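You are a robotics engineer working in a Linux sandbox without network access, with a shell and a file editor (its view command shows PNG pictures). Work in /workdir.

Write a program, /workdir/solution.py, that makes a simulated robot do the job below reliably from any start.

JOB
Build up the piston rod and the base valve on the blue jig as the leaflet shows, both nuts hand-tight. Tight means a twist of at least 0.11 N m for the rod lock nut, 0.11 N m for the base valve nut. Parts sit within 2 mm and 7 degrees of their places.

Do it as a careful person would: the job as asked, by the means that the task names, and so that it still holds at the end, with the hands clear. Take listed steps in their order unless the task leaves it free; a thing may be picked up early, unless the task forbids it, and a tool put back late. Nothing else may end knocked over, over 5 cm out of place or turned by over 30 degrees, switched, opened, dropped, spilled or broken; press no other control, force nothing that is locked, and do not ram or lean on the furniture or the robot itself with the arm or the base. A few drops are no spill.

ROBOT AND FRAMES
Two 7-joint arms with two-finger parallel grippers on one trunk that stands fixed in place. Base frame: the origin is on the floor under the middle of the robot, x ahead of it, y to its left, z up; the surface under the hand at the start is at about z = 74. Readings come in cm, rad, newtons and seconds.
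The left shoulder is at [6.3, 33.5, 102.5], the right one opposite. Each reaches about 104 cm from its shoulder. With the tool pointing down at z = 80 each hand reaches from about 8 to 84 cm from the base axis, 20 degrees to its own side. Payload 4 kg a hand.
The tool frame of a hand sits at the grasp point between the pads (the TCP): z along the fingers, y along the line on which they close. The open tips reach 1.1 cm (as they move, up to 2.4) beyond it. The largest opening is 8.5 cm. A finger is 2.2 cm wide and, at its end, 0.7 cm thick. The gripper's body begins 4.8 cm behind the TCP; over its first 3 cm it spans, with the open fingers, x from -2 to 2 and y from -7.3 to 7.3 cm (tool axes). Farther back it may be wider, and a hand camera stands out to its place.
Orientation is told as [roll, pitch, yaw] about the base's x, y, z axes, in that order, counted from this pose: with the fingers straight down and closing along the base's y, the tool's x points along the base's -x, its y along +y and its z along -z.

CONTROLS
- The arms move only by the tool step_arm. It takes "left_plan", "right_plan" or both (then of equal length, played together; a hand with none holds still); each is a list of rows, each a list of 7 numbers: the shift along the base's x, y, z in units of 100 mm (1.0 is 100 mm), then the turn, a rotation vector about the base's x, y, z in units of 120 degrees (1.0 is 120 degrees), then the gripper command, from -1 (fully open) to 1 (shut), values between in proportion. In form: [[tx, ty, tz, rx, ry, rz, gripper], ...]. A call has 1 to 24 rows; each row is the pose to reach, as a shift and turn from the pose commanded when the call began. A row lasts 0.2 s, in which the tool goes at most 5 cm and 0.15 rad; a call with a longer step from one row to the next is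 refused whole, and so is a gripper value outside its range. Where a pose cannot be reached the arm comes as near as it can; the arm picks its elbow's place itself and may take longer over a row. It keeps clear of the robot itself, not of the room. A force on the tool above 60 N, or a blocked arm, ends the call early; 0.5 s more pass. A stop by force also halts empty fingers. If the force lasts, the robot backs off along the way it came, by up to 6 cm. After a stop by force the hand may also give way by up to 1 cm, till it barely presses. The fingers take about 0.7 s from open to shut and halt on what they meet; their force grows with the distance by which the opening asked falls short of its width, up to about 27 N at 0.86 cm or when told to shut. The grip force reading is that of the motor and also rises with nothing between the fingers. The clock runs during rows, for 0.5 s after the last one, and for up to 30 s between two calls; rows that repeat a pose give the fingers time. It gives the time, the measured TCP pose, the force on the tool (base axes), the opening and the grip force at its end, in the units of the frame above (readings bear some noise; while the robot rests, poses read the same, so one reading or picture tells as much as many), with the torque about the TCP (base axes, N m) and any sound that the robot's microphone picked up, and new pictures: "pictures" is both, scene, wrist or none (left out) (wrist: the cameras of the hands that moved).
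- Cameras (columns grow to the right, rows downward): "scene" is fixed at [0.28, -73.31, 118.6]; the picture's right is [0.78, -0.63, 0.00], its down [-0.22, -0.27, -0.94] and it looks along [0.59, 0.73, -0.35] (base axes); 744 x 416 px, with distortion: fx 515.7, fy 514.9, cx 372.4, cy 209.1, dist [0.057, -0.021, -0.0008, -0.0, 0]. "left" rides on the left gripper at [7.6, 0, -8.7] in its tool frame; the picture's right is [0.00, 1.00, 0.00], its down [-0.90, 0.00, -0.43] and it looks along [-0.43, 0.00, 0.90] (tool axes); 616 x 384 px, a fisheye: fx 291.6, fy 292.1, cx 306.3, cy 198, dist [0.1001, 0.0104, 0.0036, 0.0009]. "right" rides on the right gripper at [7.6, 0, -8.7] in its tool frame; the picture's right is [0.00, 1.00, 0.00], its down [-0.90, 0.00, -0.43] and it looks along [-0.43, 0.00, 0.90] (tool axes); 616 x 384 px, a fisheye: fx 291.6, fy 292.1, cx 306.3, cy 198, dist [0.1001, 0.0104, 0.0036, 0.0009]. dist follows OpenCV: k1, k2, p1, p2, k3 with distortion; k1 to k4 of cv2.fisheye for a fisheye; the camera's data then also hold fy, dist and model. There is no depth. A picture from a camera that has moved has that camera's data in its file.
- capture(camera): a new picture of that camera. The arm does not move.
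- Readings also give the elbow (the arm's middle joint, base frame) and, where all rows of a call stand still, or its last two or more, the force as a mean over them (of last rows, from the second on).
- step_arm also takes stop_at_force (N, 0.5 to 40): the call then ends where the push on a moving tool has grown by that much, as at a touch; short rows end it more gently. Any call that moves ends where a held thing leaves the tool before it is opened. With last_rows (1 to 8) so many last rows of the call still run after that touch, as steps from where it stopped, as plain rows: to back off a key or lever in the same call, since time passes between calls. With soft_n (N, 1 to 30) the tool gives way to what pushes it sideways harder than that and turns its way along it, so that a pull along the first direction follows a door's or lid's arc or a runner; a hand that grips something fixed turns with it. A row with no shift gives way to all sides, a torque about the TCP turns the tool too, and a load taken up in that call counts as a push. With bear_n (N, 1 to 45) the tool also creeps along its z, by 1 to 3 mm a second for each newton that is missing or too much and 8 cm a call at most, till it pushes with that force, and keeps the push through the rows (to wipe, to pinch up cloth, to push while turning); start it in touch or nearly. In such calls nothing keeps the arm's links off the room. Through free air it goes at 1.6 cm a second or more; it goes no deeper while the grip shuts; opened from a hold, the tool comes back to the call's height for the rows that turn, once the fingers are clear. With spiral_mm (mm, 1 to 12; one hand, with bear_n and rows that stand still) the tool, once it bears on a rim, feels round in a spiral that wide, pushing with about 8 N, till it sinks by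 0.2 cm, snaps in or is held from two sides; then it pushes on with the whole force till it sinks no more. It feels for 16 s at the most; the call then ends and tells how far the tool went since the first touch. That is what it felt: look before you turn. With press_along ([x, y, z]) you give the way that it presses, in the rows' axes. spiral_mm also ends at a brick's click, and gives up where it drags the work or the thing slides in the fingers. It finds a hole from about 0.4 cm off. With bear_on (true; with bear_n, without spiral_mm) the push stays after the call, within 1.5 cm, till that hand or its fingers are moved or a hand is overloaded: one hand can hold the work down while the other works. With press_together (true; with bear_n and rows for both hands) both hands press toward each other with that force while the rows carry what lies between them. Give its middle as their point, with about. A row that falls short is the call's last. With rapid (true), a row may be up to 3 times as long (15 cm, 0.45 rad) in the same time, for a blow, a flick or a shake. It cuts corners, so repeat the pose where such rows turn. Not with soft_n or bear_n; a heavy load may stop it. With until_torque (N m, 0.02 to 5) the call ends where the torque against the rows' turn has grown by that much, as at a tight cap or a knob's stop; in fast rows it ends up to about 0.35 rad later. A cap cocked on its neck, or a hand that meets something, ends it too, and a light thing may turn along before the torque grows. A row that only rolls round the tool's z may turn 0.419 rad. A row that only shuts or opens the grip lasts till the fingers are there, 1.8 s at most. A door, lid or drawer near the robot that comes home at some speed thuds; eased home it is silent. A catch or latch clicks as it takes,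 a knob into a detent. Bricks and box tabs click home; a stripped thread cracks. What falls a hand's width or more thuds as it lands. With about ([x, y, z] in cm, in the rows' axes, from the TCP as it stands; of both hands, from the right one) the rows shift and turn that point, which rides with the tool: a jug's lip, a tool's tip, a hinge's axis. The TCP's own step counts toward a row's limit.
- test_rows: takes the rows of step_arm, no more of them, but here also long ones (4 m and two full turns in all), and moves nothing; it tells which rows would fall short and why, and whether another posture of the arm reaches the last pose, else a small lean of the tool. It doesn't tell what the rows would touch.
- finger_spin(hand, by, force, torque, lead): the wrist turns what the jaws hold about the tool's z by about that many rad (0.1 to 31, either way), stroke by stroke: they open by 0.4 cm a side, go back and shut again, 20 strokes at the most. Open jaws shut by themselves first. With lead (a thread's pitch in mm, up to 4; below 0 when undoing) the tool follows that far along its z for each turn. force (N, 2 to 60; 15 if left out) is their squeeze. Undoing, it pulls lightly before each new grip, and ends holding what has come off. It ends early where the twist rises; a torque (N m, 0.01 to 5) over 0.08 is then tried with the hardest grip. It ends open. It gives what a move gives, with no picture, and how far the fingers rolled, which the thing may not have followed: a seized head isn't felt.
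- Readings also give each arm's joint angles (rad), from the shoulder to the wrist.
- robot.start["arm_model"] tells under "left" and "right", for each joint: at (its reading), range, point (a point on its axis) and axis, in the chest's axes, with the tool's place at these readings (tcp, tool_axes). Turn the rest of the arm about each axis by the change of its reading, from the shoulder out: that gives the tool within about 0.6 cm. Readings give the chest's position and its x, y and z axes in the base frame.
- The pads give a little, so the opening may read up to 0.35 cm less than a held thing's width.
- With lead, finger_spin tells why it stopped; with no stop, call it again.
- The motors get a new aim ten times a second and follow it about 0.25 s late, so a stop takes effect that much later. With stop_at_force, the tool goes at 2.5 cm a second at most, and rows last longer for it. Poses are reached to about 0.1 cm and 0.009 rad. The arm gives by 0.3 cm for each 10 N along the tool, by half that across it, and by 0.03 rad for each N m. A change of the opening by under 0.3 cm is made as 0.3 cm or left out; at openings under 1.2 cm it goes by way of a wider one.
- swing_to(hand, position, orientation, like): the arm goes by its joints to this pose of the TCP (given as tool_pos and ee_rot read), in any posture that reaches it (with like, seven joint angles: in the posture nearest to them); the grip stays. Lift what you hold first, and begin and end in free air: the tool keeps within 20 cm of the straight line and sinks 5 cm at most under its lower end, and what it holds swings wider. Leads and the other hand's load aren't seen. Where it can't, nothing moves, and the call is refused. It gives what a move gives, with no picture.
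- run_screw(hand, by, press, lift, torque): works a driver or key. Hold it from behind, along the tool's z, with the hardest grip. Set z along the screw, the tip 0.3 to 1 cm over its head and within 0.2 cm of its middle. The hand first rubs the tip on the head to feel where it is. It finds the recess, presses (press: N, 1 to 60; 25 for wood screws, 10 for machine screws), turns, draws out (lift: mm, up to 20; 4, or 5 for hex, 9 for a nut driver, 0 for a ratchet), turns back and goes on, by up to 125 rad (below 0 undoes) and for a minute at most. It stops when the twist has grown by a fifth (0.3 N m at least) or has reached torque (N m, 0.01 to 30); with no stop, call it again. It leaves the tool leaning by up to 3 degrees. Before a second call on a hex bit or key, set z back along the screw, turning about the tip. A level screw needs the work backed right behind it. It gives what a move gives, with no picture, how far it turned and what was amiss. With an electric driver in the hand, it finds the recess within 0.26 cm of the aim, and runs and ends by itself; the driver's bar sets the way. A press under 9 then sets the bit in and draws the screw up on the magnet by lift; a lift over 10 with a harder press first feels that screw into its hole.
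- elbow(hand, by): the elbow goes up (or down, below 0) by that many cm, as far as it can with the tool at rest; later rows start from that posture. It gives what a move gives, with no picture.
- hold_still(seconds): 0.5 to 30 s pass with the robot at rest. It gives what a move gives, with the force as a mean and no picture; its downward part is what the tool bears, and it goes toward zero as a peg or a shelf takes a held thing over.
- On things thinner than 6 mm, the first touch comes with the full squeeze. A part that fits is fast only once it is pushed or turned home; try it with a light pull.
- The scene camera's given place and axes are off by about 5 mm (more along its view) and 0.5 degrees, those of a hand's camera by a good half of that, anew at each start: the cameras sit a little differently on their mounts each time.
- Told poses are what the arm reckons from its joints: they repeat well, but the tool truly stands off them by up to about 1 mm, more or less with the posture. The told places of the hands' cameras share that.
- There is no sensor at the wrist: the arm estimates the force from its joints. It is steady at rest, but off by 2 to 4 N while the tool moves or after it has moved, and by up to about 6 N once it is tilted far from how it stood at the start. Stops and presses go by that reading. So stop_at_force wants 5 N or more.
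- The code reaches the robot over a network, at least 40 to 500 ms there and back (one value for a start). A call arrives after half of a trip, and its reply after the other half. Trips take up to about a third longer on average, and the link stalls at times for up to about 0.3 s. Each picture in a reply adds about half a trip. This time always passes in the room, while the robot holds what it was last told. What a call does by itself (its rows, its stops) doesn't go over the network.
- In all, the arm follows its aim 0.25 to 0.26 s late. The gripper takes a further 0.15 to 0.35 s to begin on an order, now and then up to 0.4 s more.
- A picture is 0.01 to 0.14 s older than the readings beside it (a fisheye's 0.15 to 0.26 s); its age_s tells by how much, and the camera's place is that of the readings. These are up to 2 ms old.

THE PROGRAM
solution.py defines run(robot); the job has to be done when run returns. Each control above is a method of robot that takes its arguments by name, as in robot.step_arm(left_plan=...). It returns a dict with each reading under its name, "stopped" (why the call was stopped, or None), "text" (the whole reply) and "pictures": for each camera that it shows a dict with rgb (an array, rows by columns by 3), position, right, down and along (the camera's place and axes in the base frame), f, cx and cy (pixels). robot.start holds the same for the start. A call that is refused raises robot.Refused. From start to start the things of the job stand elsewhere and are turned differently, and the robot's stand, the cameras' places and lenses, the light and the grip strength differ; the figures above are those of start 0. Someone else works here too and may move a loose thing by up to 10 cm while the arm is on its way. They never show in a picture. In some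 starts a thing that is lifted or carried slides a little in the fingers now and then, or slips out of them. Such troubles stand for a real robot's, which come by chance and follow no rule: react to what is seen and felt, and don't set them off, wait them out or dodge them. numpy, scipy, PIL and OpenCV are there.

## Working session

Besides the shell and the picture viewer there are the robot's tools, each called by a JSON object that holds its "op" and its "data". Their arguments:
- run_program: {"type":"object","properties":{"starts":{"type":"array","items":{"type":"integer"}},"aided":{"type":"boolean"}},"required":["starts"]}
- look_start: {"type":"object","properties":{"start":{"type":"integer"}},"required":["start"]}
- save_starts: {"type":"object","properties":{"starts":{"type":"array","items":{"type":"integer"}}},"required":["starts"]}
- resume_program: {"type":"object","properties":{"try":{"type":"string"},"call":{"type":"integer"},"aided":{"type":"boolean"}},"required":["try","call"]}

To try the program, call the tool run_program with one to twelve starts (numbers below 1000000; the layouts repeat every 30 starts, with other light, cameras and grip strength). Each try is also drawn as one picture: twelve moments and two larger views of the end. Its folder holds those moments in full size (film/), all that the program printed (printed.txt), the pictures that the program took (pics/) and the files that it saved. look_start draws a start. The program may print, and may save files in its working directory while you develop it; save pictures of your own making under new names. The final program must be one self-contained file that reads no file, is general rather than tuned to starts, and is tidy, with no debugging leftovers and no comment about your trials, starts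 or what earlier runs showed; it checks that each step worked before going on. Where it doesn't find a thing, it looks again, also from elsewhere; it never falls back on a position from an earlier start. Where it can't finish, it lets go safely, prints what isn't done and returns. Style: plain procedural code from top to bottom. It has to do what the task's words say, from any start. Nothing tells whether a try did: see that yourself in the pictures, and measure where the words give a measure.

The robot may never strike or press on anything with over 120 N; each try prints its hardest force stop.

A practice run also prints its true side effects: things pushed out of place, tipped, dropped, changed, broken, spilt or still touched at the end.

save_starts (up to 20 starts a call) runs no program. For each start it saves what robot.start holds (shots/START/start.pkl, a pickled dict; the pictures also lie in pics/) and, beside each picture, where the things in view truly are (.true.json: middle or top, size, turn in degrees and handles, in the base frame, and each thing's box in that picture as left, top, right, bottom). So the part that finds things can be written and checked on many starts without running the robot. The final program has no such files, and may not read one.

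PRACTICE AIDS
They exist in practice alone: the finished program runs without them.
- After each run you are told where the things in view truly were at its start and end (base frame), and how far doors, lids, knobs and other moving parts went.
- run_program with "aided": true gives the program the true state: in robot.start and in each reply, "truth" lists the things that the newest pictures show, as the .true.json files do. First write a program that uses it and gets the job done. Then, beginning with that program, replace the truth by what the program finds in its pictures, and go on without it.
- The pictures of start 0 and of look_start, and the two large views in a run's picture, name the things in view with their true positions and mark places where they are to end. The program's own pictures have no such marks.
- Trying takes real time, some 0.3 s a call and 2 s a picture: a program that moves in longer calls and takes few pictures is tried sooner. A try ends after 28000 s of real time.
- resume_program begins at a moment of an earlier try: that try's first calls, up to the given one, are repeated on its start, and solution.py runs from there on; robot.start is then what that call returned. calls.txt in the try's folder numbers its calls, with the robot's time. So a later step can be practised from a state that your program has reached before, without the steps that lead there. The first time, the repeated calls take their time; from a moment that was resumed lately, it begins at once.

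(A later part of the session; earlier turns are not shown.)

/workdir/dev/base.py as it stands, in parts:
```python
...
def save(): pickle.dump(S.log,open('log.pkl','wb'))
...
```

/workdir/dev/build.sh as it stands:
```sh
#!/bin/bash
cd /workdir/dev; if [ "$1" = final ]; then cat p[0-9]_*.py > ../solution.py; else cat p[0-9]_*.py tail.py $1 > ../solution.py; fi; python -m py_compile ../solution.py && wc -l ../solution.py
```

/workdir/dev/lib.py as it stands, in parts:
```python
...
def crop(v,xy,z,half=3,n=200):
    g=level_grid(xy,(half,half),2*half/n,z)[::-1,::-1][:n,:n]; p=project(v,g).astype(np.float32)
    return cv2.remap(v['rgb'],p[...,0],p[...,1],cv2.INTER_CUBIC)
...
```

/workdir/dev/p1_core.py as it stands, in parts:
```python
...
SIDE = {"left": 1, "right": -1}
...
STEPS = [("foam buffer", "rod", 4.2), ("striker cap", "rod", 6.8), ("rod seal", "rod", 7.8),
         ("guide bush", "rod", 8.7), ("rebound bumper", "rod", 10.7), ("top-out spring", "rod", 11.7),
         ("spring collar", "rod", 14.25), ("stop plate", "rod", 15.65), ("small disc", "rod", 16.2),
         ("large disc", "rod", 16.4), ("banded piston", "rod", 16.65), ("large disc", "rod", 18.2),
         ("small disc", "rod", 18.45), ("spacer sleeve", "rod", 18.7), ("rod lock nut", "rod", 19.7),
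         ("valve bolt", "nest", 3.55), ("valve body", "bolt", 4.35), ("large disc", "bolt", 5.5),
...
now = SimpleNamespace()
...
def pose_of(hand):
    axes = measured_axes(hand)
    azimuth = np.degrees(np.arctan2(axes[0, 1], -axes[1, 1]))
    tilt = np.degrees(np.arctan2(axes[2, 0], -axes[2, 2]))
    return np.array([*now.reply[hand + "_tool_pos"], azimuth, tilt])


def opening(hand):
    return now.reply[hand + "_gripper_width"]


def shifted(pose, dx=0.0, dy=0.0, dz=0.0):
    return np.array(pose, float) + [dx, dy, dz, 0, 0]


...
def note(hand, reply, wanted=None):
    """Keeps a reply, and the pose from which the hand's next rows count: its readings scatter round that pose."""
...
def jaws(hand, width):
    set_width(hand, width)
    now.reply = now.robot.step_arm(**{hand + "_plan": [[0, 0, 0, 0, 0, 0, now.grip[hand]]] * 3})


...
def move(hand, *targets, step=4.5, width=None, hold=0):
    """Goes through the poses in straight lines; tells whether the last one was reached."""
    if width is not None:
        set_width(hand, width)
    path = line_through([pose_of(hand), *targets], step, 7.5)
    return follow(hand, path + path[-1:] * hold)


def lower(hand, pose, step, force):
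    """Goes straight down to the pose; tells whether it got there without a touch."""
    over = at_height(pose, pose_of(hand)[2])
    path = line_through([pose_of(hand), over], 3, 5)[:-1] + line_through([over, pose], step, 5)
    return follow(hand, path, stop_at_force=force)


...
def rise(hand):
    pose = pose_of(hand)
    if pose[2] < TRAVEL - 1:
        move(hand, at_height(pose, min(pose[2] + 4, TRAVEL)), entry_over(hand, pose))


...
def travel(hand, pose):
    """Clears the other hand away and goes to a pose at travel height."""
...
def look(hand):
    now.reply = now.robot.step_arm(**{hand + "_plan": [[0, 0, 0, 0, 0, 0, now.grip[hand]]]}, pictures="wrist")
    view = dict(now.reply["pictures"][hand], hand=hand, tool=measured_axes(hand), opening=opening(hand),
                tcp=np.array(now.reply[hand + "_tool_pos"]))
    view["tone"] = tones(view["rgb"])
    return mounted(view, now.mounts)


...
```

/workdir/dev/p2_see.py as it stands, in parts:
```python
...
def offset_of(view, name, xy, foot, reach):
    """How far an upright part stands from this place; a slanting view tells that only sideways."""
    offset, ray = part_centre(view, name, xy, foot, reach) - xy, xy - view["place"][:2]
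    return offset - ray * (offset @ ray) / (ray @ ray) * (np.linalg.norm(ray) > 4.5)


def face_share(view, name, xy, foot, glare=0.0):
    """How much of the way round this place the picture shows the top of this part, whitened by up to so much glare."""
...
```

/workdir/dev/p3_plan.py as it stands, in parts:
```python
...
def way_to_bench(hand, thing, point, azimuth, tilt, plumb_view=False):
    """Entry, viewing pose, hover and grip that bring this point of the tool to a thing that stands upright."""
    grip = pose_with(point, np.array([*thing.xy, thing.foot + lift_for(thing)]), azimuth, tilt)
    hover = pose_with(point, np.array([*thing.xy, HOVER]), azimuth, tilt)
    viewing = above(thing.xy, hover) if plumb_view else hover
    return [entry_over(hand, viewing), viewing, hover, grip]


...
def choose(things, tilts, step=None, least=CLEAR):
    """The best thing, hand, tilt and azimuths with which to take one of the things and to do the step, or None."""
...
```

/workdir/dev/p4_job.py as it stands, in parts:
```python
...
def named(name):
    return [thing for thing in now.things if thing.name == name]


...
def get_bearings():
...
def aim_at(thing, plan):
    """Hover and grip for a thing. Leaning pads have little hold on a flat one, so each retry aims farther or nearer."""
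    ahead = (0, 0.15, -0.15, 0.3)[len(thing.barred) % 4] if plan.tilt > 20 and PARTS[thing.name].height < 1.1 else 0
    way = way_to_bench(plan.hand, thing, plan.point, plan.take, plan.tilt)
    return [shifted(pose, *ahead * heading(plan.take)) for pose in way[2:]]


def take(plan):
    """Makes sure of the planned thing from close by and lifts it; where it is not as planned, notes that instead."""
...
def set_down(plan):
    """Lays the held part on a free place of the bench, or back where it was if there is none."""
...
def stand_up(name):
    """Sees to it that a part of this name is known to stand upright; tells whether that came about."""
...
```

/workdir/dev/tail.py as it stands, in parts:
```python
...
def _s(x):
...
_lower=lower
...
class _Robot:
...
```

```bash
cd /workdir/runs; for d in 055_start*; do echo $d; cat $d/cone.txt; grep -c "move!\|lower!" $d/trace.txt; done; grep -n "move!\|lower!" 055_start497/trace.txt | cut -c1-260 | head
```

```text
055_start437
<cone spring [65.79  0.16] left t7 0/180 post None> [-0.21  0.    2.55]
1.90 xy [65.79  0.05] free 1.92 h 0.00 z -0.02 0.0/1.92 0.6/1.97 1.5/1.97 | still 1.2 1.4 1.2 1.2 w1.97 | up 0.9 0.9 0.6 0.8 0.1 | 0.1 0.0 0.1 w1.92 | 0.1 0.0 0.1 w1.92 --
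1.75 xy [65.79 -0.68] free 1.73 h 0.20 z 0.27 0.0/1.73 0.9/1.75 1.3/1.75 | still 1.1 1.1 2.1 0.7 w1.80 | up 1.3 0.8 0.9 1.5 0.7 | 0.8 0.6 1.0 w1.75 | 0.5 0.7 1.1 w1.75 OK
1.90 xy [65.79 -0.78] free 1.85 h -0.05 z 0.03 0.2/1.87 0.9/1.92 2.6/1.92 | still 2.1 1.8 1.5 1.5 w1.92 | up 1.4 0.7 0.1 0.1 0.1 | 0.0 0.1 0.1 w1.85 | 0.0 0.1 0.0 w1.85 --
1.75 xy [65.78 -0.8 ] free 1.75 h 0.15 z 0.17 0.2/1.75 0.4/1.75 1.6/1.80 | still 1.1 1.2 1.2 1.4 w1.80 | up 1.5 0.9 0.7 1.2 0.1 | 0.9 0.2 0.7 w1.75 | 0.9 0.1 0.4 w1.75 OK
1.90 xy [65.79 -0.79] free 1.87 h -0.05 z -0.00 0.1/1.87 0.0/1.87 1.2/1.92 | still 1.5 0.4 1.4 1.1 w1.92 | up 1.4 1.1 0.8 1.4 1.4 | 0.1 1.3 0.6 w1.92 | 1.1 1.1 0.5 w1.92 OK
1.75 xy [65.78 -0.87] free 1.68 h 0.20 z 0.23 0.0/1.68 1.0/1.73 1.9/1.73 | still 1.6 1.3 1.1 1.4 w1.75 | up 1.7 1.0 0.8 1.4 0.8 | 1.3 0.4 1.0 w1.73 | 0.8 0.5 1.0 w1.73 --
1.90 xy [65.79 -0.6 ] free 1.92 h 0.35 z 0.64 1.4/1.97 | still 1.5 0.0 0.0 0.0 w1.92 | up 0.3 0.0 0.0 0.0 0.0 | 0.0 0.0 0.1 w1.92 | 0.0 0.0 0.1 w1.92 --
1.75 xy [65.8  -0.02] free 1.73 h -0.15 z -0.08 0.1/1.73 0.1/1.73 0.1/1.73 | still 0.0 0.1 0.1 0.1 w1.73 | up 0.1 0.0 0.0 0.1 0.0 | 0.0 0.2 0.1 w1.73 | 0.1 0.2 0.0 w1.73 --
1.90 xy [65.8  -0.02] free 1.92 h -0.15 z -0.17 0.1/1.92 0.0/1.92 0.1/1.92 | still 0.1 0.0 0.0 0.0 w1.92 | up 0.0 0.0 0.3 0.0 0.1 | 0.1 0.0 0.1 w1.92 | 0.0 0.1 0.0 w1.92 --
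1.75 xy [65.8  0. ] free 1.73 h -0.15 z -0.17 0.2/1.73 0.1/1.73 0.2/1.73 | still 0.1 0.1 0.0 0.2 w1.73 | up 0.0 0.1 0.1 0.0 0.1 | 0.2 0.1 0.0 w1.73 | 0.1 0.1 0.0 w1.73 --
shut 28.9 28.6 w0.00
0
055_start492
<cone spring [ 52.88 -24.17] right t0 10/30 post None> [0.   0.   2.44]
1.90 xy [ 52.84 -24.1 ] free 1.92 h -0.10 z -0.08 1.1/1.96 0.6/1.99 16.9/1.99 | still 16.0 1.8 11.1 10.4 w1.73 | up 0.0 1.0 0.3 0.8 0.8 | 0.5 0.2 0.2 w1.88 | 0.4 0.4 0.2 w1.88 OK
1.75 xy [ 53.03 -23.93] free 1.73 h 0.25 z 0.30 0.1/1.73 1.0/1.77 1.4/1.77 | still 1.5 1.8 0.9 1.4 w1.77 | up 0.9 1.2 1.1 1.3 1.4 | 1.6 1.2 1.8 w1.77 | 1.6 1.4 2.1 w1.77 OK
1.90 xy [ 52.91 -23.88] free 1.84 h 0.05 z 0.10 0.1/1.84 0.3/1.88 0.9/1.92 | still 0.9 1.4 1.3 1.2 w1.92 | up 1.4 0.8 1.4 1.5 0.6 | 1.5 1.1 1.0 w1.92 | 0.8 0.7 0.9 w1.92 OK
1.75 xy [ 52.83 -23.69] free 1.73 h 0.30 z 0.32 0.1/1.73 0.3/1.73 1.5/1.77 | still 1.5 1.0 1.7 1.2 w1.77 | up 0.7 1.0 0.8 0.6 1.5 | 1.1 1.2 1.4 w1.77 | 1.2 1.5 0.9 w1.77 OK
1.90 xy [ 52.78 -23.56] free 1.84 h 0.05 z 0.08 0.1/1.84 0.4/1.88 1.6/1.92 | still 1.1 1.5 0.9 1.6 w1.92 | up 1.6 1.2 1.2 1.1 1.2 | 0.9 1.2 1.0 w1.92 | 1.1 1.5 1.7 w1.92 OK
1.75 xy [ 52.7  -23.46] free 1.73 h 0.25 z 0.31 0.8/1.73 0.9/1.77 1.5/1.77 | still 1.3 1.6 1.4 1.3 w1.77 | up 1.4 1.7 1.4 1.5 1.6 | 1.3 1.2 1.6 w1.77 | 1.6 1.3 1.3 w1.77 OK
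1.90 xy [ 52.71 -23.38] free 1.88 h 0.05 z 0.08 0.0/1.88 0.1/1.88 1.2/1.92 | still 1.3 0.7 0.9 0.6 w1.92 | up 0.8 1.5 1.6 1.1 1.2 | 1.3 1.0 1.3 w1.92 | 1.6 0.6 1.5 w1.92 OK
1.75 xy [ 52.71 -23.27] free 1.73 h 0.20 z 0.29 0.1/1.73 1.0/1.77 1.7/1.81 | still 1.4 1.5 1.5 1.8 w1.81 | up 0.9 1.5 1.3 1.7 1.5 | 1.7 1.8 1.8 w1.81 | 1.8 1.2 1.7 w1.81 OK
1.90 xy [ 52.76 -23.22] free 1.88 h -0.05 z -0.02 0.3/1.92 0.9/1.92 1.8/1.96 | still 1.9 1.1 1.2 1.7 w1.96 | up 2.0 2.1 2.1 1.8 1.6 | 1.5 1.4 1.7 w1.96 | 2.6 1.8 1.9 w1.96 OK
1.75 xy [ 52.76 -23.15] free 1.77 h 0.20 z 0.20 0.2/1.77 0.3/1.77 1.8/1.84 | still 1.2 1.1 1.6 1.9 w1.84 | up 1.4 1.9 2.0 1.7 1.2 | 1.5 1.4 1.2 w1.84 | 1.6 1.9 1.5 w1.84 OK
shut 19.7 19.3 w0.00
0
055_start497
<cone spring [65.81  0.15] left t7 0/180 post None> [-0.21  0.    2.55]
1.90 xy [65.81  0.2 ] free 1.9 h -0.05 z -0.01 0.3/1.97 0.6/1.97 0.8/2.01 | still 0.7 1.4 1.0 0.9 w2.01 | up 8.6 1.8 0.7 0.0 0.1 | 0.1 0.0 0.1 w1.90 | 0.0 0.1 0.0 w1.90 --
1.75 xy [65.81  0.21] free 1.73 h 0.10 z 0.15 0.1/1.73 0.7/1.77 1.7/1.80 | still 1.6 1.9 1.7 1.4 w1.80 | up 1.8 1.5 0.3 0.2 0.9 | 0.5 0.7 0.5 w1.77 | 0.8 1.2 0.4 w1.77 --
1.90 xy [65.81  0.22] free 1.84 h -0.10 z -0.06 0.1/1.84 0.3/1.87 1.4/1.90 | still 1.2 1.6 2.0 1.7 w1.90 | up 1.2 0.4 1.0 1.4 0.7 | 1.3 1.1 1.3 w1.87 | 0.6 0.6 1.0 w1.87 --
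1.75 xy [65.81 -0.07] free 1.8 h -0.10 z -0.06 0.9/1.84 0.9/1.84 1.8/1.84 | still 7.3 7.4 7.4 7.6 w1.56 | up 7.2 6.9 8.4 8.5 0.0 | 0.0 0.1 0.0 w1.77 | 0.1 0.0 0.0 w1.77 --
1.90 xy [65.81  0.25] free 1.87 h -0.15 z -0.12 0.1/1.87 0.7/1.90 0.8/1.90 | still 0.8 1.0 0.4 1.1 w1.90 | up 1.1 0.7 1.3 1.2 0.7 | 1.5 1.3 1.2 w1.90 | 1.0 1.2 1.2 w1.90 --
1.75 xy [65.81 -0.4 ] free 1.73 h -0.15 z -0.14 0.0/1.73 0.1/1.73 0.0/1.73 | still 0.0 0.1 0.1 0.0 w1.73 | up 0.1 0.0 0.0 0.1 0.1 | 0.1 0.0 0.1 w1.73 | 0.1 0.0 0.1 w1.73 --
1.90 xy [65.81 -0.11] free 1.9 h -0.15 z -0.17 0.2/1.90 0.1/1.90 0.1/1.90 | still 0.0 0.2 0.0 0.0 w1.90 | up 0.1 0.0 0.1 0.2 0.0 | 0.0 0.1 0.0 w1.90 | 0.0 0.1 0.0 w1.90 --
1.75 xy [65.82 -0.65] free 1.73 h -0.15 z -0.12 0.0/1.73 0.0/1.73 0.1/1.73 | still 0.0 0.1 0.1 0.1 w1.73 | up 0.1 0.1 0.2 0.0 0.0 | 0.1 0.1 0.1 w1.73 | 0.0 0.1 0.1 w1.73 --
1.90 xy [65.82 -1.37] free 1.9 h -0.15 z -0.15 0.0/1.90 0.1/1.90 0.0/1.90 | still 0.0 0.1 0.1 0.1 w1.90 | up 0.0 0.1 0.1 0.2 0.0 | 0.0 0.0 0.0 w1.90 | 0.0 0.1 0.1 w1.90 --
1.75 xy [65.81 -0.52] free 1.73 h -0.15 z -0.15 0.1/1.73 0.0/1.73 0.1/1.73 | still 0.0 0.0 0.2 0.1 w1.73 | up 0.1 0.0 0.2 0.1 0.1 | 0.0 0.0 0.0 w1.73 | 0.0 0.0 0.1 w1.73 --
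shut 22.4 22.9 w0.00
0
```

```bash
cd /workdir/dev; cat > mo3.py <<'E'
# mo3.py RUN_start lo hi [x0 y0 x1 y1] -> /tmp/mo.png of all wrist pictures in the range
import sys,glob,json,os,numpy as np
from PIL import Image, ImageDraw
P=[]
for a in sys.argv[1].split(','):
    d,lo,hi=a.split(':')
    P+=[(d,n,p) for n,p in sorted((int(os.path.basename(p).split('_')[0]),p) for p in glob.glob(f'/workdir/runs/{d}/pics/*.png') if 'scene' not in p) if int(lo)<=n<=int(hi)]
box=tuple(map(int,sys.argv[2:6])) if len(sys.argv)>2 else (236,170,376,330)
W=200; H=int(W*(box[3]-box[1])/(box[2]-box[0])); C=8
M=Image.new('RGB',(W*C,H*((len(P)+C-1)//C)))
for k,(d,n,p) in enumerate(P):
    im=Image.open(p).convert('RGB').crop(box).resize((W,H),Image.LANCZOS)
    ImageDraw.Draw(im).text((4,4),f'{d[-3:]} {n}',fill='yellow'); M.paste(im,(k%C*W,k//C*H))
M.save('/tmp/mo.png'); print(len(P))
E
python mo3.py 055_start497:70:290,055_start437:70:300 226 170 386 350
```

```text
24
```

View /tmp/mo.png

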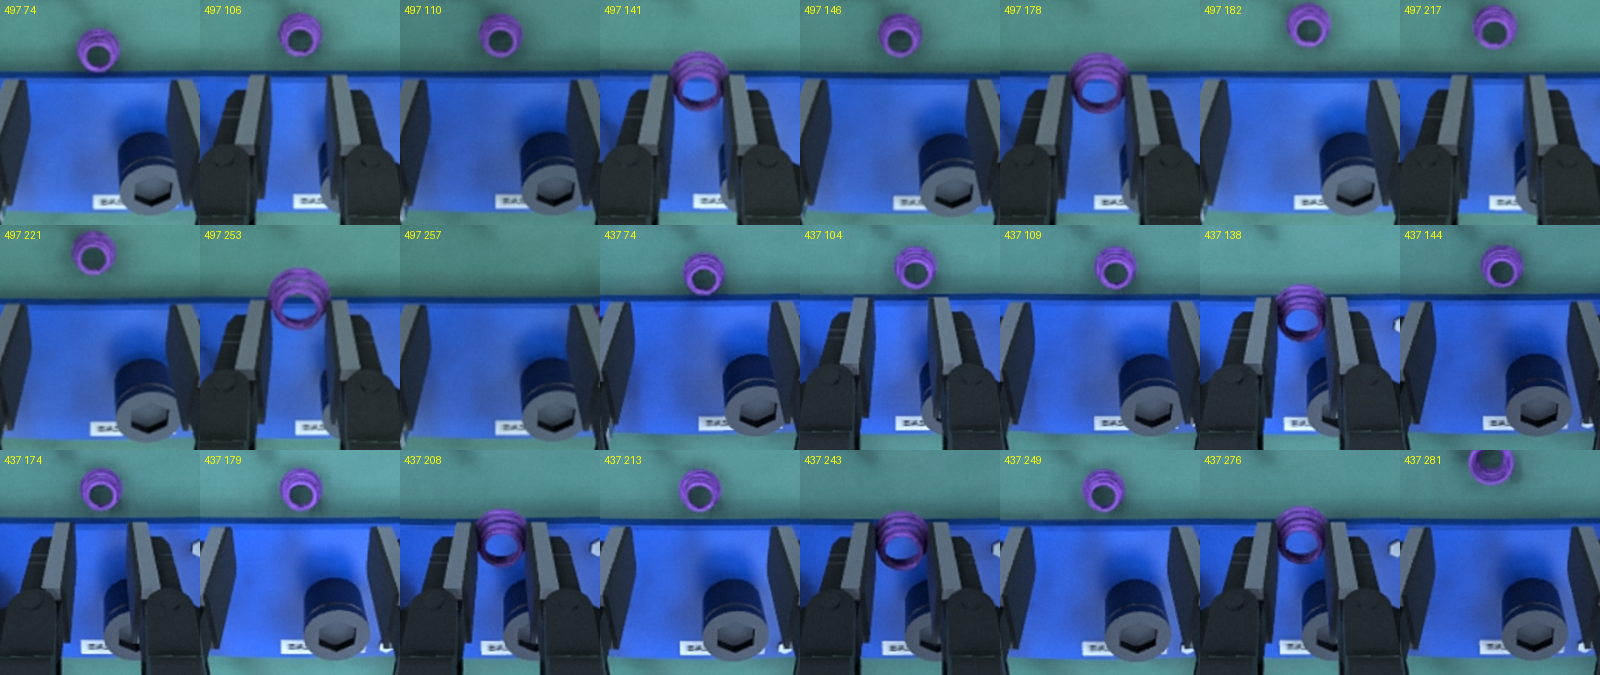

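```bash
cd /workdir/dev; cat > x19.py <<'E'

def _g(h): return now.reply[h+'_finger_force']
def _still(h,n):
    o=[]
    for _ in range(n):
        now.reply=now.robot.step_arm(**{h+'_plan':[[0,0,0,0,0,0,now.grip[h]]]}); o.append(_g(h))
    return round(float(np.mean(o)),1)
_OUT=[]
def _try(plan,cfg):
    h,thing=plan.hand,plan.thing; asked,thr=cfg
    for _ in range(3):
        way=way_to_bench(h,thing,plan.point,plan.take,plan.tilt,True)
        move(h,way[1],width=4.9,hold=1); v=look(h); off=offset_of(v,thing.name,thing.xy,thing.foot,.84); thing.xy=thing.xy+off
        if np.linalg.norm(off)<.6: break
    if face_share(v,thing.name,thing.xy,thing.foot)<.6: return None
    hover,grip=aim_at(thing,plan); top=.35+(1.9-asked)/.65
    move(h,hover,width=asked,hold=4); lower(h,shifted(grip,dz=top+.25),.4,9); free=opening(h); seq=[]
    for height in np.arange(top, -0.18, -0.05):
        _lower(h, shifted(grip, dz=height), 0.2, 12); seq.append(_g(h))
        if _g(h)>=thr or opening(h)>asked+.085: break
    low=pose_of(h); w=opening(h); g0=_still(h,2)
    move(h,shifted(grip,dz=2),step=.3); g1=_still(h,2)
    move(h,hover,shifted(grip,dz=1.5),hover,shifted(grip,3,0,1.5),shifted(grip,dz=1.5),step=1,hold=8); g2=_still(h,3)
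    ok=g2>.3
    _OUT.append(f'{asked} {thr} {h[0]} off {off} free {free} h {height:.2f} z {low[2]-grip[2]:.2f} w {w} {seq[-3:]} g {g0} {g1} {g2} {"OK" if ok else "--"}')
    if ok: lower(h,shifted(low,dz=.1),.3,9)
    jaws(h,3.2); move(h,hover,step=1.5); return ok
def run(robot):
    robot=_Robot(robot)
    now.robot, now.hand, now.aim = robot, None, {}
    for hand in SIDE: note(hand, robot.start)
    now.grip, now.mounts = {hand: -1.0 for hand in SIDE}, {hand: np.zeros(6) for hand in SIDE}
    step=STEPS[-2]
    now.todo, now.done, now.things, now.not_there, now.bare_pegs = [step]+STEPS[:-2]+STEPS[-1:], [], [], [], []
    now.jig, now.leaflet, now.board, now.first_map, now.sighted = None, None, None, None, {}
    cfgs=list(product((1.9,1.75,1.6,2.0),(1.0,1.8)))*4
    try:
        get_bearings()
        for _ in range(25):
            if not cfgs or not stand_up(step[0]): break
            things=named(step[0]); things[0].barred=[]; plan=choose(things,(0,),step)
            if not plan:
                plan=choose(things,(0,7,38)); ok=take(plan); _OUT.append(f'move {_s(plan)} {plan.point} {ok}')
                if ok: set_down(plan)
                continue
            travel(plan.hand,plan.way[0])
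            while cfgs:
                if _try(plan,cfgs[0]) is None: plan.thing.lean=None; _OUT.append('lost'); rise(plan.hand); break
                cfgs.pop(0)
    except Exception: print(_tb.format_exc()[-900:])
    open('cone.txt','w').write('\n'.join(_OUT)+'\n'); open('trace.txt','w').write('\n'.join(_TR)+'\n')
    print(''.join('+' if o.endswith('OK') else '-' if o.endswith('--') else o[0] for o in _OUT))
E
./build.sh x19.py
```

```text
1665 ../solution.py
```

{"op": "run_program", "data": {"starts": [497,437,467,416]}}

```text
start 497: the program ran to its end; ended at 1373 s after 956 calls; force stops 0; side effects: none; picture: runs/056_start497/film.png
truly, at the start (base frame, cm): foam buffer middle [58.1, 20.1, 75.3], turned 65.0 degrees; striker cap middle [55.2, 33.6, 74.5], turned -74.0 degrees; rod seal middle [48.3, 23.1, 74.4], turned -119.0 degrees; guide bush middle [67.8, 16.1, 75.0], turned 12.0 degrees; rebound bumper middle [42.6, 21.2, 74.5], turned -61.0 degrees; top-out spring middle [74.9, 5.9, 75.3], turned 171.0 degrees; spring collar middle [69.0, 32.0, 74.4], turned 71.0 degrees; stop plate middle [67.0, -24.0, 76.1], turned -62.0 degrees; small valve disc middle [61.8, -14.1, 76.0], turned -62.0 degrees; large valve disc middle [66.7, -11.4, 76.0], turned -62.0 degrees; banded piston middle [46.4, 15.6, 74.7], turned 34.0 degrees; large valve disc middle [69.4, -16.4, 76.0], turned -62.0 degrees; small valve disc middle [64.4, -19.0, 76.0], turned -62.0 degrees; spacer sleeve middle [46.2, -24.1, 74.5], turned -33.0 degrees; valve body middle [42.1, -2.1, 74.5], turned -125.0 degrees; large valve disc middle [72.0, -21.3, 76.0], turned -62.0 degrees
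truly, at the end (base frame, cm): foam buffer middle [58.1, 20.1, 75.3], turned 65.0 degrees; striker cap middle [55.2, 33.6, 74.5], turned -74.0 degrees; rod seal middle [48.3, 23.1, 74.4], turned -119.0 degrees; rebound bumper middle [42.6, 21.2, 74.5], turned -61.0 degrees; top-out spring middle [74.9, 5.9, 75.3], turned 171.0 degrees; spring collar middle [69.0, 32.0, 74.4], turned 71.0 degrees; stop plate middle [67.0, -24.0, 76.1], turned -62.0 degrees; small valve disc middle [61.8, -14.1, 76.0], turned -62.0 degrees; large valve disc middle [66.7, -11.4, 76.0], turned -62.0 degrees; banded piston middle [46.4, 15.6, 74.7], turned 34.0 degrees; large valve disc middle [69.4, -16.4, 76.0], turned -62.0 degrees; small valve disc middle [64.4, -19.0, 76.0], turned -62.0 degrees; spacer sleeve middle [46.2, -24.1, 74.5], turned -33.0 degrees; valve body middle [42.1, -2.1, 74.5], turned -125.0 degrees; large valve disc middle [72.0, -21.3, 76.0], turned -62.0 degrees; cone spring middle [46.5, -14.1, 74.6], turned -162.0 degrees
mmm++++++--++++-++++-++++++--+++---

start 437: the program ran to its end; ended at 1346 s after 887 calls; force stops 0; side effects: none; picture: runs/056_start437/film.png
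truly, at the start (base frame, cm): foam buffer middle [58.1, 20.1, 75.3], turned 65.0 degrees; striker cap middle [55.2, 33.6, 74.5], turned -74.0 degrees; rod seal middle [48.3, 23.1, 74.4], turned -119.0 degrees; guide bush middle [67.8, 16.1, 75.0], turned 12.0 degrees; rebound bumper middle [42.6, 21.2, 74.5], turned -61.0 degrees; top-out spring middle [74.9, 5.9, 75.3], turned 171.0 degrees; spring collar middle [69.0, 32.0, 74.4], turned 71.0 degrees; stop plate middle [67.0, -24.0, 76.1], turned -62.0 degrees; small valve disc middle [61.8, -14.1, 76.0], turned -62.0 degrees; large valve disc middle [66.7, -11.4, 76.0], turned -62.0 degrees; banded piston middle [46.4, 15.6, 74.7], turned 34.0 degrees; large valve disc middle [69.4, -16.4, 76.0], turned -62.0 degrees; small valve disc middle [64.4, -19.0, 76.0], turned -62.0 degrees; spacer sleeve middle [46.2, -24.1, 74.5], turned -33.0 degrees; valve body middle [42.1, -2.1, 74.5], turned -125.0 degrees; large valve disc middle [72.0, -21.3, 76.0], turned -62.0 degrees
truly, at the end (base frame, cm): foam buffer middle [58.1, 20.1, 75.3], turned 65.0 degrees; striker cap middle [55.2, 33.6, 74.5], turned -74.0 degrees; rod seal middle [48.3, 23.1, 74.4], turned -119.0 degrees; guide bush middle [67.8, 16.1, 75.0], turned 12.0 degrees; rebound bumper middle [42.6, 21.2, 74.5], turned -61.0 degrees; top-out spring middle [74.9, 5.9, 75.3], turned 171.0 degrees; spring collar middle [69.0, 32.0, 74.4], turned 71.0 degrees; stop plate middle [67.0, -24.0, 76.1], turned -62.0 degrees; small valve disc middle [61.8, -14.1, 76.0], turned -62.0 degrees; large valve disc middle [66.7, -11.4, 76.0], turned -62.0 degrees; banded piston middle [46.4, 15.6, 74.7], turned 34.0 degrees; large valve disc middle [69.4, -16.4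, 76.0], turned -62.0 degrees; small valve disc middle [64.4, -19.0, 76.0], turned -62.0 degrees; spacer sleeve middle [46.2, -24.1, 74.5], turned -33.0 degrees; valve body middle [42.1, -2.1, 74.5], turned -125.0 degrees; large valve disc middle [72.0, -21.3, 76.0], turned -62.0 degrees
m--------------------------------

start 467: the program ran to its end; ended at 1362 s after 919 calls; force stops 1, the hardest at 60 N; side effects: none; picture: runs/056_start467/film.png
truly, at the start (base frame, cm): foam buffer middle [58.1, 20.1, 75.3], turned 65.0 degrees; striker cap middle [55.2, 33.6, 74.5], turned -74.0 degrees; rod seal middle [48.3, 23.1, 74.4], turned -119.0 degrees; guide bush middle [67.8, 16.1, 75.0], turned 12.0 degrees; rebound bumper middle [42.6, 21.2, 74.5], turned -61.0 degrees; top-out spring middle [74.9, 5.9, 75.3], turned 171.0 degrees; spring collar middle [69.0, 32.0, 74.4], turned 71.0 degrees; stop plate middle [67.0, -24.0, 76.1], turned -62.0 degrees; small valve disc middle [61.8, -14.1, 76.0], turned -62.0 degrees; large valve disc middle [66.7, -11.4, 76.0], turned -62.0 degrees; banded piston middle [46.4, 15.6, 74.7], turned 34.0 degrees; large valve disc middle [69.4, -16.4, 76.0], turned -62.0 degrees; small valve disc middle [64.4, -19.0, 76.0], turned -62.0 degrees; spacer sleeve middle [46.2, -24.1, 74.5], turned -33.0 degrees; valve body middle [42.1, -2.1, 74.5], turned -125.0 degrees; large valve disc middle [72.0, -21.3, 76.0], turned -62.0 degrees
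truly, at the end (base frame, cm): foam buffer middle [58.1, 20.1, 75.3], turned 65.0 degrees; striker cap middle [55.2, 33.6, 74.5], turned -74.0 degrees; rod seal middle [48.3, 23.1, 74.4], turned -119.0 degrees; guide bush middle [67.8, 16.1, 75.0], turned 12.0 degrees; rebound bumper middle [42.6, 21.2, 74.5], turned -61.0 degrees; top-out spring middle [74.9, 5.9, 75.3], turned 171.0 degrees; spring collar middle [69.0, 32.0, 74.4], turned 71.0 degrees; stop plate middle [67.0, -24.0, 76.1], turned -62.0 degrees; small valve disc middle [61.8, -14.1, 76.0], turned -62.0 degrees; large valve disc middle [66.7, -11.4, 76.0], turned -62.0 degrees; banded piston middle [46.4, 15.6, 74.7], turned 34.0 degrees; large valve disc middle [69.4, -16.4, 76.0], turned -62.0 degrees; small valve disc middle [64.4, -19.0, 76.0], turned -62.0 degrees; spacer sleeve middle [46.2, -24.1, 74.5], turned -33.0 degrees; valve body middle [42.1, -2.1, 74.5], turned -125.0 degrees; large valve disc middle [72.0, -21.3, 76.0], turned -62.0 degrees
mm+++++-+++++++++++++++++++++++-++

start 416: the program ran to its end; ended at 1178 s after 820 calls; force stops 0; side effects: none; picture: runs/056_start416/film.png
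truly, at the start (base frame, cm): foam buffer middle [61.9, 33.5, 75.3], turned 79.0 degrees; striker cap middle [69.8, -1.6, 74.5], turned -97.0 degrees; rod seal middle [66.3, 10.6, 74.4], turned -34.0 degrees; guide bush middle [83.7, 10.7, 75.0], turned -36.0 degrees; rebound bumper middle [47.1, -11.6, 74.5], turned 129.0 degrees; top-out spring middle [73.5, 29.5, 75.3], turned -129.0 degrees; spring collar middle [39.3, 9.2, 74.4], turned 17.0 degrees; stop plate middle [60.6, -38.7, 76.1], turned -120.0 degrees; small valve disc middle [66.2, -29.0, 76.0], turned -120.0 degrees; large valve disc middle [71.0, -31.8, 76.0], turned -120.0 degrees; banded piston middle [73.6, -14.7, 74.7], turned -168.0 degrees; large valve disc middle [68.2, -36.6, 76.0], turned -120.0 degrees; small valve disc middle [63.4, -33.8, 76.0], turned -120.0 degrees; spacer sleeve middle [38.8, -22.7, 74.5], turned -112.0 degrees; valve body middle [50.6, -46.6, 74.5], turned 68.0 degrees; large valve disc middle [65.5, -41.5, 76.0], turned -120.0 degrees
truly, at the end (base frame, cm): striker cap middle [69.8, -1.6, 74.5], turned -97.0 degrees; rod seal middle [66.3, 10.6, 74.4], turned -34.0 degrees; guide bush middle [83.7, 10.7, 75.0], turned -36.0 degrees; rebound bumper middle [47.1, -11.6, 74.5], turned 129.0 degrees; top-out spring middle [73.5, 29.5, 75.3], turned -129.0 degrees; spring collar middle [39.3, 9.2, 74.4], turned 17.0 degrees; stop plate middle [60.6, -38.7, 76.1], turned -120.0 degrees; small valve disc middle [66.2, -29.0, 76.0], turned -120.0 degrees; large valve disc middle [71.0, -31.8, 76.0], turned -120.0 degrees; banded piston middle [73.6, -14.7, 74.7], turned -168.0 degrees; large valve disc middle [68.2, -36.6, 76.0], turned -120.0 degrees; small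 valve disc middle [63.4, -33.8, 76.0], turned -120.0 degrees; spacer sleeve middle [38.8, -22.7, 74.5], turned -112.0 degrees; valve body middle [50.6, -46.6, 74.5], turned 68.0 degrees; large valve disc middle [65.5, -41.5, 76.0], turned -120.0 degrees; cone spring middle [44.7, -17.9, 74.6], turned -95.0 degrees
--++++++-++---+++++++-+++-++--++
```

```bash
cd /workdir/runs; for d in 056_start*; do echo $d; sort -s -k1,2 $d/cone.txt | sed 's/off \[[^]]*\] //'; done
```

```text
056_start416
1.6 1.0 r free 1.65 h 0.46 z 0.50 w 1.68 [0.0, 0.1, 1.0] g 0.8 0.8 0.9 OK
1.6 1.0 r free 1.55 h 0.66 z 0.90 w 1.65 [0.2, 0.5, 1.2] g 1.8 0.1 0.1 --
1.6 1.0 r free 1.58 h 0.46 z 0.47 w 1.68 [0.4, 0.6, 1.2] g 1.8 1.1 1.5 OK
1.6 1.0 r free 1.65 h 0.66 z 0.83 w 1.72 [0.6, 0.6, 1.6] g 9.7 0.1 0.1 --
1.6 1.8 r free 1.55 h 0.61 z 0.51 w 1.65 [0.4, 1.2, 1.9] g 1.5 2.0 2.0 OK
1.6 1.8 r free 1.55 h 0.61 z 0.86 w 1.72 [0.9, 1.5, 3.2] g 4.0 0.2 0.0 --
1.6 1.8 r free 1.55 h 0.61 z 0.85 w 1.75 [0.9, 1.3, 4.8] g 0.2 0.1 0.1 --
1.6 1.8 r free 1.55 h 0.66 z 0.90 w 1.68 [0.1, 1.2, 2.6] g 3.1 0.1 0.1 --
1.75 1.0 r free 1.75 h 0.28 z 0.30 w 1.82 [0.0, 0.1, 2.0] g 1.6 1.2 1.1 OK
1.75 1.0 r free 1.72 h 0.33 z 0.34 w 1.75 [0.0, 0.2, 1.4] g 1.1 1.1 0.6 OK
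1.75 1.0 r free 1.75 h 0.23 z 0.28 w 1.82 [0.2, 0.6, 1.3] g 1.1 0.8 0.9 OK
1.75 1.0 r free 1.72 h 0.28 z 0.32 w 1.75 [0.2, 0.2, 1.5] g 1.0 1.4 1.3 OK
1.75 1.8 r free 1.82 h 0.18 z 0.22 w 1.85 [0.5, 0.1, 1.0] g 0.6 1.1 1.0 OK
1.75 1.8 r free 1.75 h 0.13 z 0.18 w 1.88 [0.7, 1.2, 16.4] g 16.0 0.1 0.0 --
1.75 1.8 r free 1.82 h 0.23 z 0.25 w 1.85 [0.0, 0.2, 0.9] g 0.3 0.8 0.9 OK
1.75 1.8 r free 1.75 h 0.18 z 0.22 w 1.85 [0.6, 1.1, 1.6] g 1.4 1.4 1.6 OK
1.9 1.0 r free 1.91 h 0.05 z 0.06 w 2.01 [0.5, 0.5, 1.0] g 1.1 0.1 0.0 --
1.9 1.0 r free 1.91 h -0.05 z -0.05 w 2.01 [0.0, 0.7, 2.1] g 2.0 0.0 0.1 --
1.9 1.0 r free 1.91 h 0.00 z 0.02 w 1.95 [0.1, 0.9, 1.2] g 1.2 1.2 1.5 OK
1.9 1.0 r free 1.85 h 0.10 z 0.13 w 1.88 [0.0, 0.8, 1.1] g 1.2 0.9 1.2 OK
1.9 1.8 r free 1.91 h -0.10 z -0.04 w 2.01 [0.8, 0.7, 2.3] g 15.9 0.0 0.1 --
1.9 1.8 r free 1.88 h 0.00 z 0.04 w 1.91 [1.4, 1.0, 1.9] g 1.8 1.7 1.7 OK
1.9 1.8 r free 1.88 h -0.05 z 0.00 w 1.95 [0.7, 1.5, 3.0] g 3.1 3.1 2.7 OK
1.9 1.8 r free 1.88 h -0.10 z -0.06 w 2.01 [1.3, 1.2, 15.0] g 15.5 0.0 0.1 --
2.0 1.0 r free 1.95 h -0.05 z -0.02 w 2.01 [0.4, 0.7, 1.5] g 1.1 1.1 1.0 OK
2.0 1.0 r free 2.01 h -0.15 z -0.14 w 2.05 [0.1, 0.7, 1.9] g 1.9 1.8 1.9 OK
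2.0 1.0 r free 1.95 h -0.05 z -0.02 w 2.01 [0.0, 0.1, 1.6] g 1.1 1.5 1.1 OK
2.0 1.0 r free 1.95 h -0.00 z 0.00 w 1.95 [0.1, 0.0, 1.3] g 0.4 0.9 0.7 OK
2.0 1.8 r free 2.01 h -0.15 z -0.08 w 2.05 [0.7, 0.5, 1.3] g 1.5 1.6 1.4 OK
2.0 1.8 r free 1.95 h -0.15 z -0.09 w 2.05 [0.6, 1.6, 2.0] g 1.9 1.8 1.9 OK
2.0 1.8 r free 2.01 h -0.15 z -0.13 w 2.05 [0.1, 0.9, 1.5] g 1.6 1.6 1.6 OK
2.0 1.8 r free 1.95 h -0.15 z -0.10 w 2.05 [0.1, 1.1, 0.7] g 1.6 1.6 1.4 OK
056_start437
1.6 1.0 r free 1.61 h -0.14 z 0.99 w 1.61 [0.1, 0.5, 0.0] g 0.1 0.1 0.1 --
1.6 1.0 r free 1.61 h 0.66 z 0.98 w 1.63 [0.2, 0.2, 1.3] g 0.6 0.1 0.0 --
1.6 1.0 r free 1.61 h -0.14 z 0.98 w 1.61 [0.2, 0.0, 0.2] g 0.1 0.1 0.0 --
1.6 1.0 r free 1.63 h 0.66 z 0.97 w 1.68 [0.1, 0.0, 1.6] g 0.9 0.1 0.1 --
1.6 1.8 r free 1.61 h -0.14 z 0.97 w 1.61 [0.1, 0.1, 0.1] g 0.0 0.1 0.1 --
1.6 1.8 r free 1.61 h -0.14 z 0.97 w 1.61 [0.0, 0.0, 0.1] g 0.1 0.1 0.0 --
1.6 1.8 r free 1.61 h -0.14 z 0.98 w 1.61 [0.0, 0.1, 0.1] g 0.1 0.1 0.1 --
1.6 1.8 r free 1.63 h 0.66 z 0.97 w 1.68 [0.0, 0.9, 2.1] g 0.9 0.1 0.1 --
1.75 1.0 r free 1.68 h 0.53 z 0.96 w 1.73 [0.2, 1.6] g 0.8 0.1 0.0 --
1.75 1.0 r free 1.73 h 0.48 z 0.93 w 1.75 [0.0, 0.8, 2.1] g 1.9 0.1 0.1 --
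1.75 1.0 r free 1.73 h 0.48 z 0.93 w 1.75 [0.3, 0.9, 2.7] g 1.9 0.5 0.1 --
1.75 1.0 r free 1.73 h 0.43 z 0.93 w 1.75 [0.7, 0.2, 1.6] g 1.5 0.1 0.0 --
1.75 1.8 r free 1.73 h 0.43 z 0.92 w 1.8 [0.8, 1.7, 4.3] g 4.0 0.4 0.1 --
1.75 1.8 r free 1.73 h 0.48 z 0.93 w 1.8 [0.4, 0.9, 2.5] g 2.6 0.1 0.1 --
1.75 1.8 r free 1.73 h 0.43 z 0.92 w 1.85 [0.7, 1.5, 3.8] g 4.2 1.0 0.0 --
1.75 1.8 r free 1.73 h 0.48 z 0.94 w 1.8 [0.0, 1.5, 2.3] g 2.6 0.6 0.0 --
1.9 1.0 r free 1.92 h -0.05 z 0.18 w 1.87 [0.4, 0.8, 36.7] g 1.4 0.1 0.0 --
1.9 1.0 r free 1.92 h -0.15 z 0.95 w 1.92 [0.3, 0.0, 0.0] g 0.0 0.1 0.1 --
1.9 1.0 r free 1.92 h -0.15 z 0.97 w 1.92 [0.5, 0.7, 0.1] g 0.3 0.1 0.0 --
1.9 1.0 r free 1.92 h -0.15 z 0.97 w 1.92 [0.1, 0.5, 0.4] g 0.1 0.1 0.0 --
1.9 1.8 r free 1.92 h -0.05 z 0.18 w 1.87 [1.4, 1.5, 37.8] g 5.8 9.0 0.0 --
1.9 1.8 r free 1.92 h -0.15 z 0.98 w 1.92 [0.1, 0.0, 0.2] g 0.2 0.1 0.1 --
1.9 1.8 r free 1.92 h -0.15 z 0.96 w 1.92 [0.4, 0.3, 0.7] g 0.2 0.1 0.1 --
1.9 1.8 r free 1.92 h -0.15 z 0.96 w 1.92 [0.1, 0.0, 0.1] g 0.1 0.1 0.0 --
2.0 1.0 r free 1.99 h -0.15 z 0.93 w 1.99 [0.1, 0.9, 0.4] g 0.3 0.1 0.1 --
2.0 1.0 r free 1.99 h -0.15 z 0.93 w 2.04 [0.1, 0.4, 0.4] g 0.4 0.1 0.0 --
2.0 1.0 r free 2.04 h -0.15 z 0.95 w 2.04 [0.5, 0.5, 0.0] g 0.2 0.1 0.0 --
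2.0 1.0 r free 2.04 h -0.15 z 0.95 w 2.04 [0.5, 0.6, 0.6] g 0.6 0.1 0.0 --
2.0 1.8 r free 1.99 h -0.15 z 0.96 w 1.99 [0.2, 0.0, 0.1] g 0.2 0.1 0.1 --
2.0 1.8 r free 1.99 h -0.15 z 0.92 w 1.99 [0.5, 0.1, 0.5] g 0.7 0.0 0.0 --
2.0 1.8 r free 2.04 h -0.15 z 0.95 w 2.04 [0.2, 0.7, 0.3] g 0.1 0.1 0.0 --
2.0 1.8 r free 2.04 h -0.15 z 0.96 w 2.04 [0.5, 0.2, 0.1] g 0.2 0.0 0.0 --
move <cone spring [65.81  0.06] left t7 0/180 post None> [-0.21  0.    2.55] True
056_start467
1.6 1.0 r free 1.56 h 0.56 z 0.61 w 1.6 [0.5, 0.3, 1.5] g 1.2 1.5 1.3 OK
1.6 1.0 r free 1.63 h 0.41 z 0.45 w 1.68 [0.0, 0.4, 1.4] g 1.2 1.1 1.3 OK
1.6 1.0 r free 1.63 h 0.46 z 0.48 w 1.63 [0.2, 0.4, 1.3] g 0.9 0.8 0.8 OK
1.6 1.0 r free 1.56 h 0.51 z 0.54 w 1.63 [0.1, 0.6, 1.1] g 1.4 1.1 1.0 OK
1.6 1.8 r free 1.6 h 0.41 z 0.54 w 1.6 [0.5, 1.2, 30.2] g 29.8 0.2 0.1 --
1.6 1.8 r free 1.56 h 0.46 z 0.52 w 1.63 [0.1, 1.4, 2.0] g 1.3 1.2 1.5 OK
1.6 1.8 r free 1.56 h 0.41 z 0.48 w 1.63 [1.2, 1.3, 2.5] g 2.4 2.5 2.2 OK
1.6 1.8 r free 1.6 h 0.31 z 0.36 w 1.72 [0.9, 1.2, 16.7] g 16.7 0.1 0.1 --
1.75 1.0 r free 1.77 h 0.28 z 0.29 w 1.84 [0.6, 0.4, 1.5] g 1.4 1.4 1.4 OK
1.75 1.0 r free 1.77 h 0.23 z 0.26 w 1.8 [0.3, 0.4, 1.6] g 1.0 1.1 1.3 OK
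1.75 1.0 r free 1.72 h 0.18 z 0.26 w 1.8 [0.9, 0.5, 1.4] g 1.5 1.4 1.3 OK
1.75 1.0 r free 1.77 h 0.18 z 0.20 w 1.84 [0.8, 0.8, 2.0] g 1.9 1.3 1.4 OK
1.75 1.8 r free 1.72 h 0.38 z 0.39 w 1.77 [0.2, 0.7, 1.8] g 1.0 0.8 0.8 OK
1.75 1.8 r free 1.8 h 0.18 z 0.21 w 1.84 [0.1, 0.0, 1.2] g 1.1 1.2 0.8 OK
1.75 1.8 r free 1.8 h 0.18 z 0.18 w 1.84 [0.1, 0.7, 1.3] g 1.4 1.2 1.2 OK
1.75 1.8 r free 1.72 h 0.18 z 0.28 w 1.8 [1.1, 1.3, 2.6] g 1.4 2.0 1.7 OK
1.9 1.0 r free 1.89 h 0.15 z 0.19 w 1.92 [0.1, 0.6, 1.1] g 1.3 1.4 1.3 OK
1.9 1.0 r free 1.92 h -0.05 z -0.01 w 1.96 [0.1, 0.2, 1.3] g 1.3 0.9 1.2 OK
1.9 1.0 r free 1.89 h -0.05 z -0.02 w 1.96 [0.1, 0.9, 2.0] g 1.4 1.4 1.2 OK
1.9 1.0 r free 1.92 h -0.10 z -0.07 w 2.01 [0.3, 0.6, 1.7] g 1.9 2.0 2.0 OK
1.9 1.8 r free 1.92 h 0.00 z 0.03 w 2.01 [0.9, 1.0, 2.0] g 1.5 1.7 1.3 OK
1.9 1.8 r free 1.89 h -0.05 z 0.01 w 1.96 [1.1, 1.5, 1.9] g 2.2 1.8 2.5 OK
1.9 1.8 r free 1.84 h -0.05 z 0.01 w 1.96 [0.9, 1.6, 1.8] g 1.8 2.2 2.3 OK
1.9 1.8 r free 1.89 h -0.10 z -0.03 w 1.96 [1.4, 1.1, 2.5] g 2.1 2.2 2.6 OK
2.0 1.0 r free 1.96 h -0.10 z -0.05 w 2.01 [0.3, 0.7, 1.2] g 1.2 0.7 0.7 OK
2.0 1.0 r free 2.04 h -0.15 z -0.15 w 2.04 [0.1, 0.0, 0.9] g 0.8 0.5 0.6 OK
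2.0 1.0 r free 2.04 h -0.15 z -0.14 w 2.04 [0.0, 0.5, 0.1] g 0.4 0.2 0.5 OK
2.0 1.0 r free 2.01 h -0.15 z -0.10 w 2.04 [0.3, 0.0, 0.6] g 0.5 0.8 0.6 OK
2.0 1.8 r free 1.96 h -0.15 z -0.11 w 2.04 [0.1, 0.9, 1.0] g 1.0 1.1 1.1 OK
2.0 1.8 r free 1.96 h -0.15 z -0.08 w 2.01 [1.1, 1.5, 1.2] g 2.0 1.5 1.4 OK
2.0 1.8 r free 1.96 h -0.15 z -0.07 w 2.01 [0.4, 1.2, 2.1] g 1.7 1.3 1.7 OK
2.0 1.8 r free 2.04 h -0.15 z -0.13 w 2.04 [0.1, 0.1, 0.8] g 0.9 0.8 1.0 OK
move <cone spring [65.8   0.03] left t0 0/-180 post None> [-0.55  0.    2.44] False
move <cone spring [65.76 -0.04] right t0 0/-180 post None> [-0.55  0.    2.44] True
056_start497
1.6 1.0 r free 1.6 h 0.46 z 0.45 w 1.63 [0.1, 0.0, 1.6] g 2.0 1.6 2.0 OK
1.6 1.0 r free 1.63 h 0.46 z 0.49 w 1.63 [0.0, 0.0, 14.0] g 0.7 0.1 0.0 --
1.6 1.0 r free 1.63 h 0.41 z 0.43 w 1.67 [0.1, 0.4, 1.1] g 1.4 0.8 1.1 OK
1.6 1.0 r free 1.6 h 0.51 z 0.54 w 1.63 [0.7, 0.1, 1.5] g 1.4 1.0 1.1 OK
1.6 1.8 r free 1.56 h 0.41 z 0.46 w 1.67 [0.8, 1.0, 3.0] g 2.8 2.3 2.2 OK
1.6 1.8 r free 1.56 h 0.41 z 0.46 w 1.67 [0.9, 1.7, 2.4] g 2.4 1.9 1.9 OK
1.6 1.8 r free 1.56 h 0.36 z 0.44 w 1.67 [1.5, 1.7, 2.1] g 2.3 1.4 1.8 OK
1.6 1.8 r free 1.63 h 0.31 z 0.38 w 1.73 [1.6, 1.2, 1.8] g 15.6 0.1 0.0 --
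1.75 1.0 r free 1.73 h 0.18 z 0.24 w 1.8 [0.5, 0.9, 1.3] g 1.8 1.8 1.9 OK
1.75 1.0 r free 1.73 h 0.28 z 0.28 w 1.77 [0.4, 0.5, 1.4] g 1.6 1.3 1.6 OK
1.75 1.0 r free 1.77 h 0.23 z 0.26 w 1.8 [0.1, 0.6, 1.1] g 1.2 1.5 1.2 OK
1.75 1.0 r free 1.77 h 0.23 z 0.25 w 1.8 [0.1, 0.8, 1.6] g 1.4 1.9 1.1 OK
1.75 1.8 r free 1.67 h 0.23 z 0.24 w 1.8 [1.5, 1.1, 2.5] g 2.7 2.3 2.8 OK
1.75 1.8 r free 1.77 h 0.13 z 0.20 w 1.84 [0.4, 0.8, 1.2] g 1.9 1.8 1.8 OK
1.75 1.8 r free 1.8 h 0.13 z 0.20 w 1.84 [0.1, 0.9, 1.1] g 1.2 1.1 1.4 OK
1.75 1.8 r free 1.67 h 0.18 z 0.24 w 1.8 [1.0, 1.3, 3.0] g 2.6 2.7 2.6 OK
1.9 1.0 r free 1.9 h -0.10 z -0.03 w 1.97 [0.0, 0.5, 1.5] g 1.7 1.6 1.6 OK
1.9 1.0 r free 1.84 h 0.15 z 0.14 w 1.87 [0.0, 0.0, 1.3] g 0.7 0.5 0.5 OK
1.9 1.0 r free 1.9 h 0.00 z 0.05 w 1.9 [0.1, 0.0, 1.0] g 0.5 1.0 0.8 OK
1.9 1.0 r free 1.9 h -0.05 z -0.06 w 2.01 [0.0, 0.3, 1.1] g 15.9 0.2 0.0 --
1.9 1.8 r free 1.87 h 0.05 z 0.02 w 1.97 [0.0, 0.6, 1.8] g 1.6 1.5 1.6 OK
1.9 1.8 r free 1.87 h 0.00 z 0.04 w 1.9 [0.3, 1.5, 1.8] g 1.8 1.8 1.5 OK
1.9 1.8 r free 1.9 h -0.10 z -0.12 w 2.04 [0.3, 1.0, 5.4] g 7.0 0.0 0.1 --
1.9 1.8 r free 1.9 h -0.10 z -0.07 w 2.01 [0.5, 1.1, 2.3] g 14.6 0.1 0.1 --
2.0 1.0 r free 2.04 h -0.15 z -0.11 w 2.04 [0.0, 0.1, 0.1] g 0.1 0.1 0.1 --
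2.0 1.0 r free 2.01 h -0.15 z -0.14 w 2.04 [0.0, 0.0, 1.1] g 1.1 0.6 0.8 OK
2.0 1.0 r free 1.97 h -0.10 z -0.06 w 2.01 [0.0, 0.8, 1.5] g 1.4 1.5 1.1 OK
2.0 1.0 r free 2.01 h -0.15 z -0.10 w 2.01 [0.2, 0.1, 0.0] g 0.1 0.1 0.1 --
2.0 1.8 r free 2.04 h -0.15 z -0.16 w 2.04 [0.1, 0.0, 0.1] g 0.4 0.2 0.1 --
2.0 1.8 r free 1.97 h -0.10 z -0.11 w 2.01 [0.5, 1.1, 1.8] g 1.6 1.5 1.4 OK
2.0 1.8 r free 2.01 h -0.15 z -0.11 w 2.04 [0.1, 0.2, 1.3] g 1.2 1.2 0.8 OK
2.0 1.8 r free 2.01 h -0.15 z -0.12 w 2.04 [0.0, 0.4, 0.1] g 0.1 0.3 0.1 --
move <cone spring [65.83  0.17] left t7 0/-180 post None> [-0.21  0.    2.55] False
move <cone spring [65.71  0.26] left t0 0/-180 post None> [-0.55  0.    2.44] False
move <cone spring [65.81  0.18] left t0 0/-180 post None> [-0.55  0.    2.44] True
```

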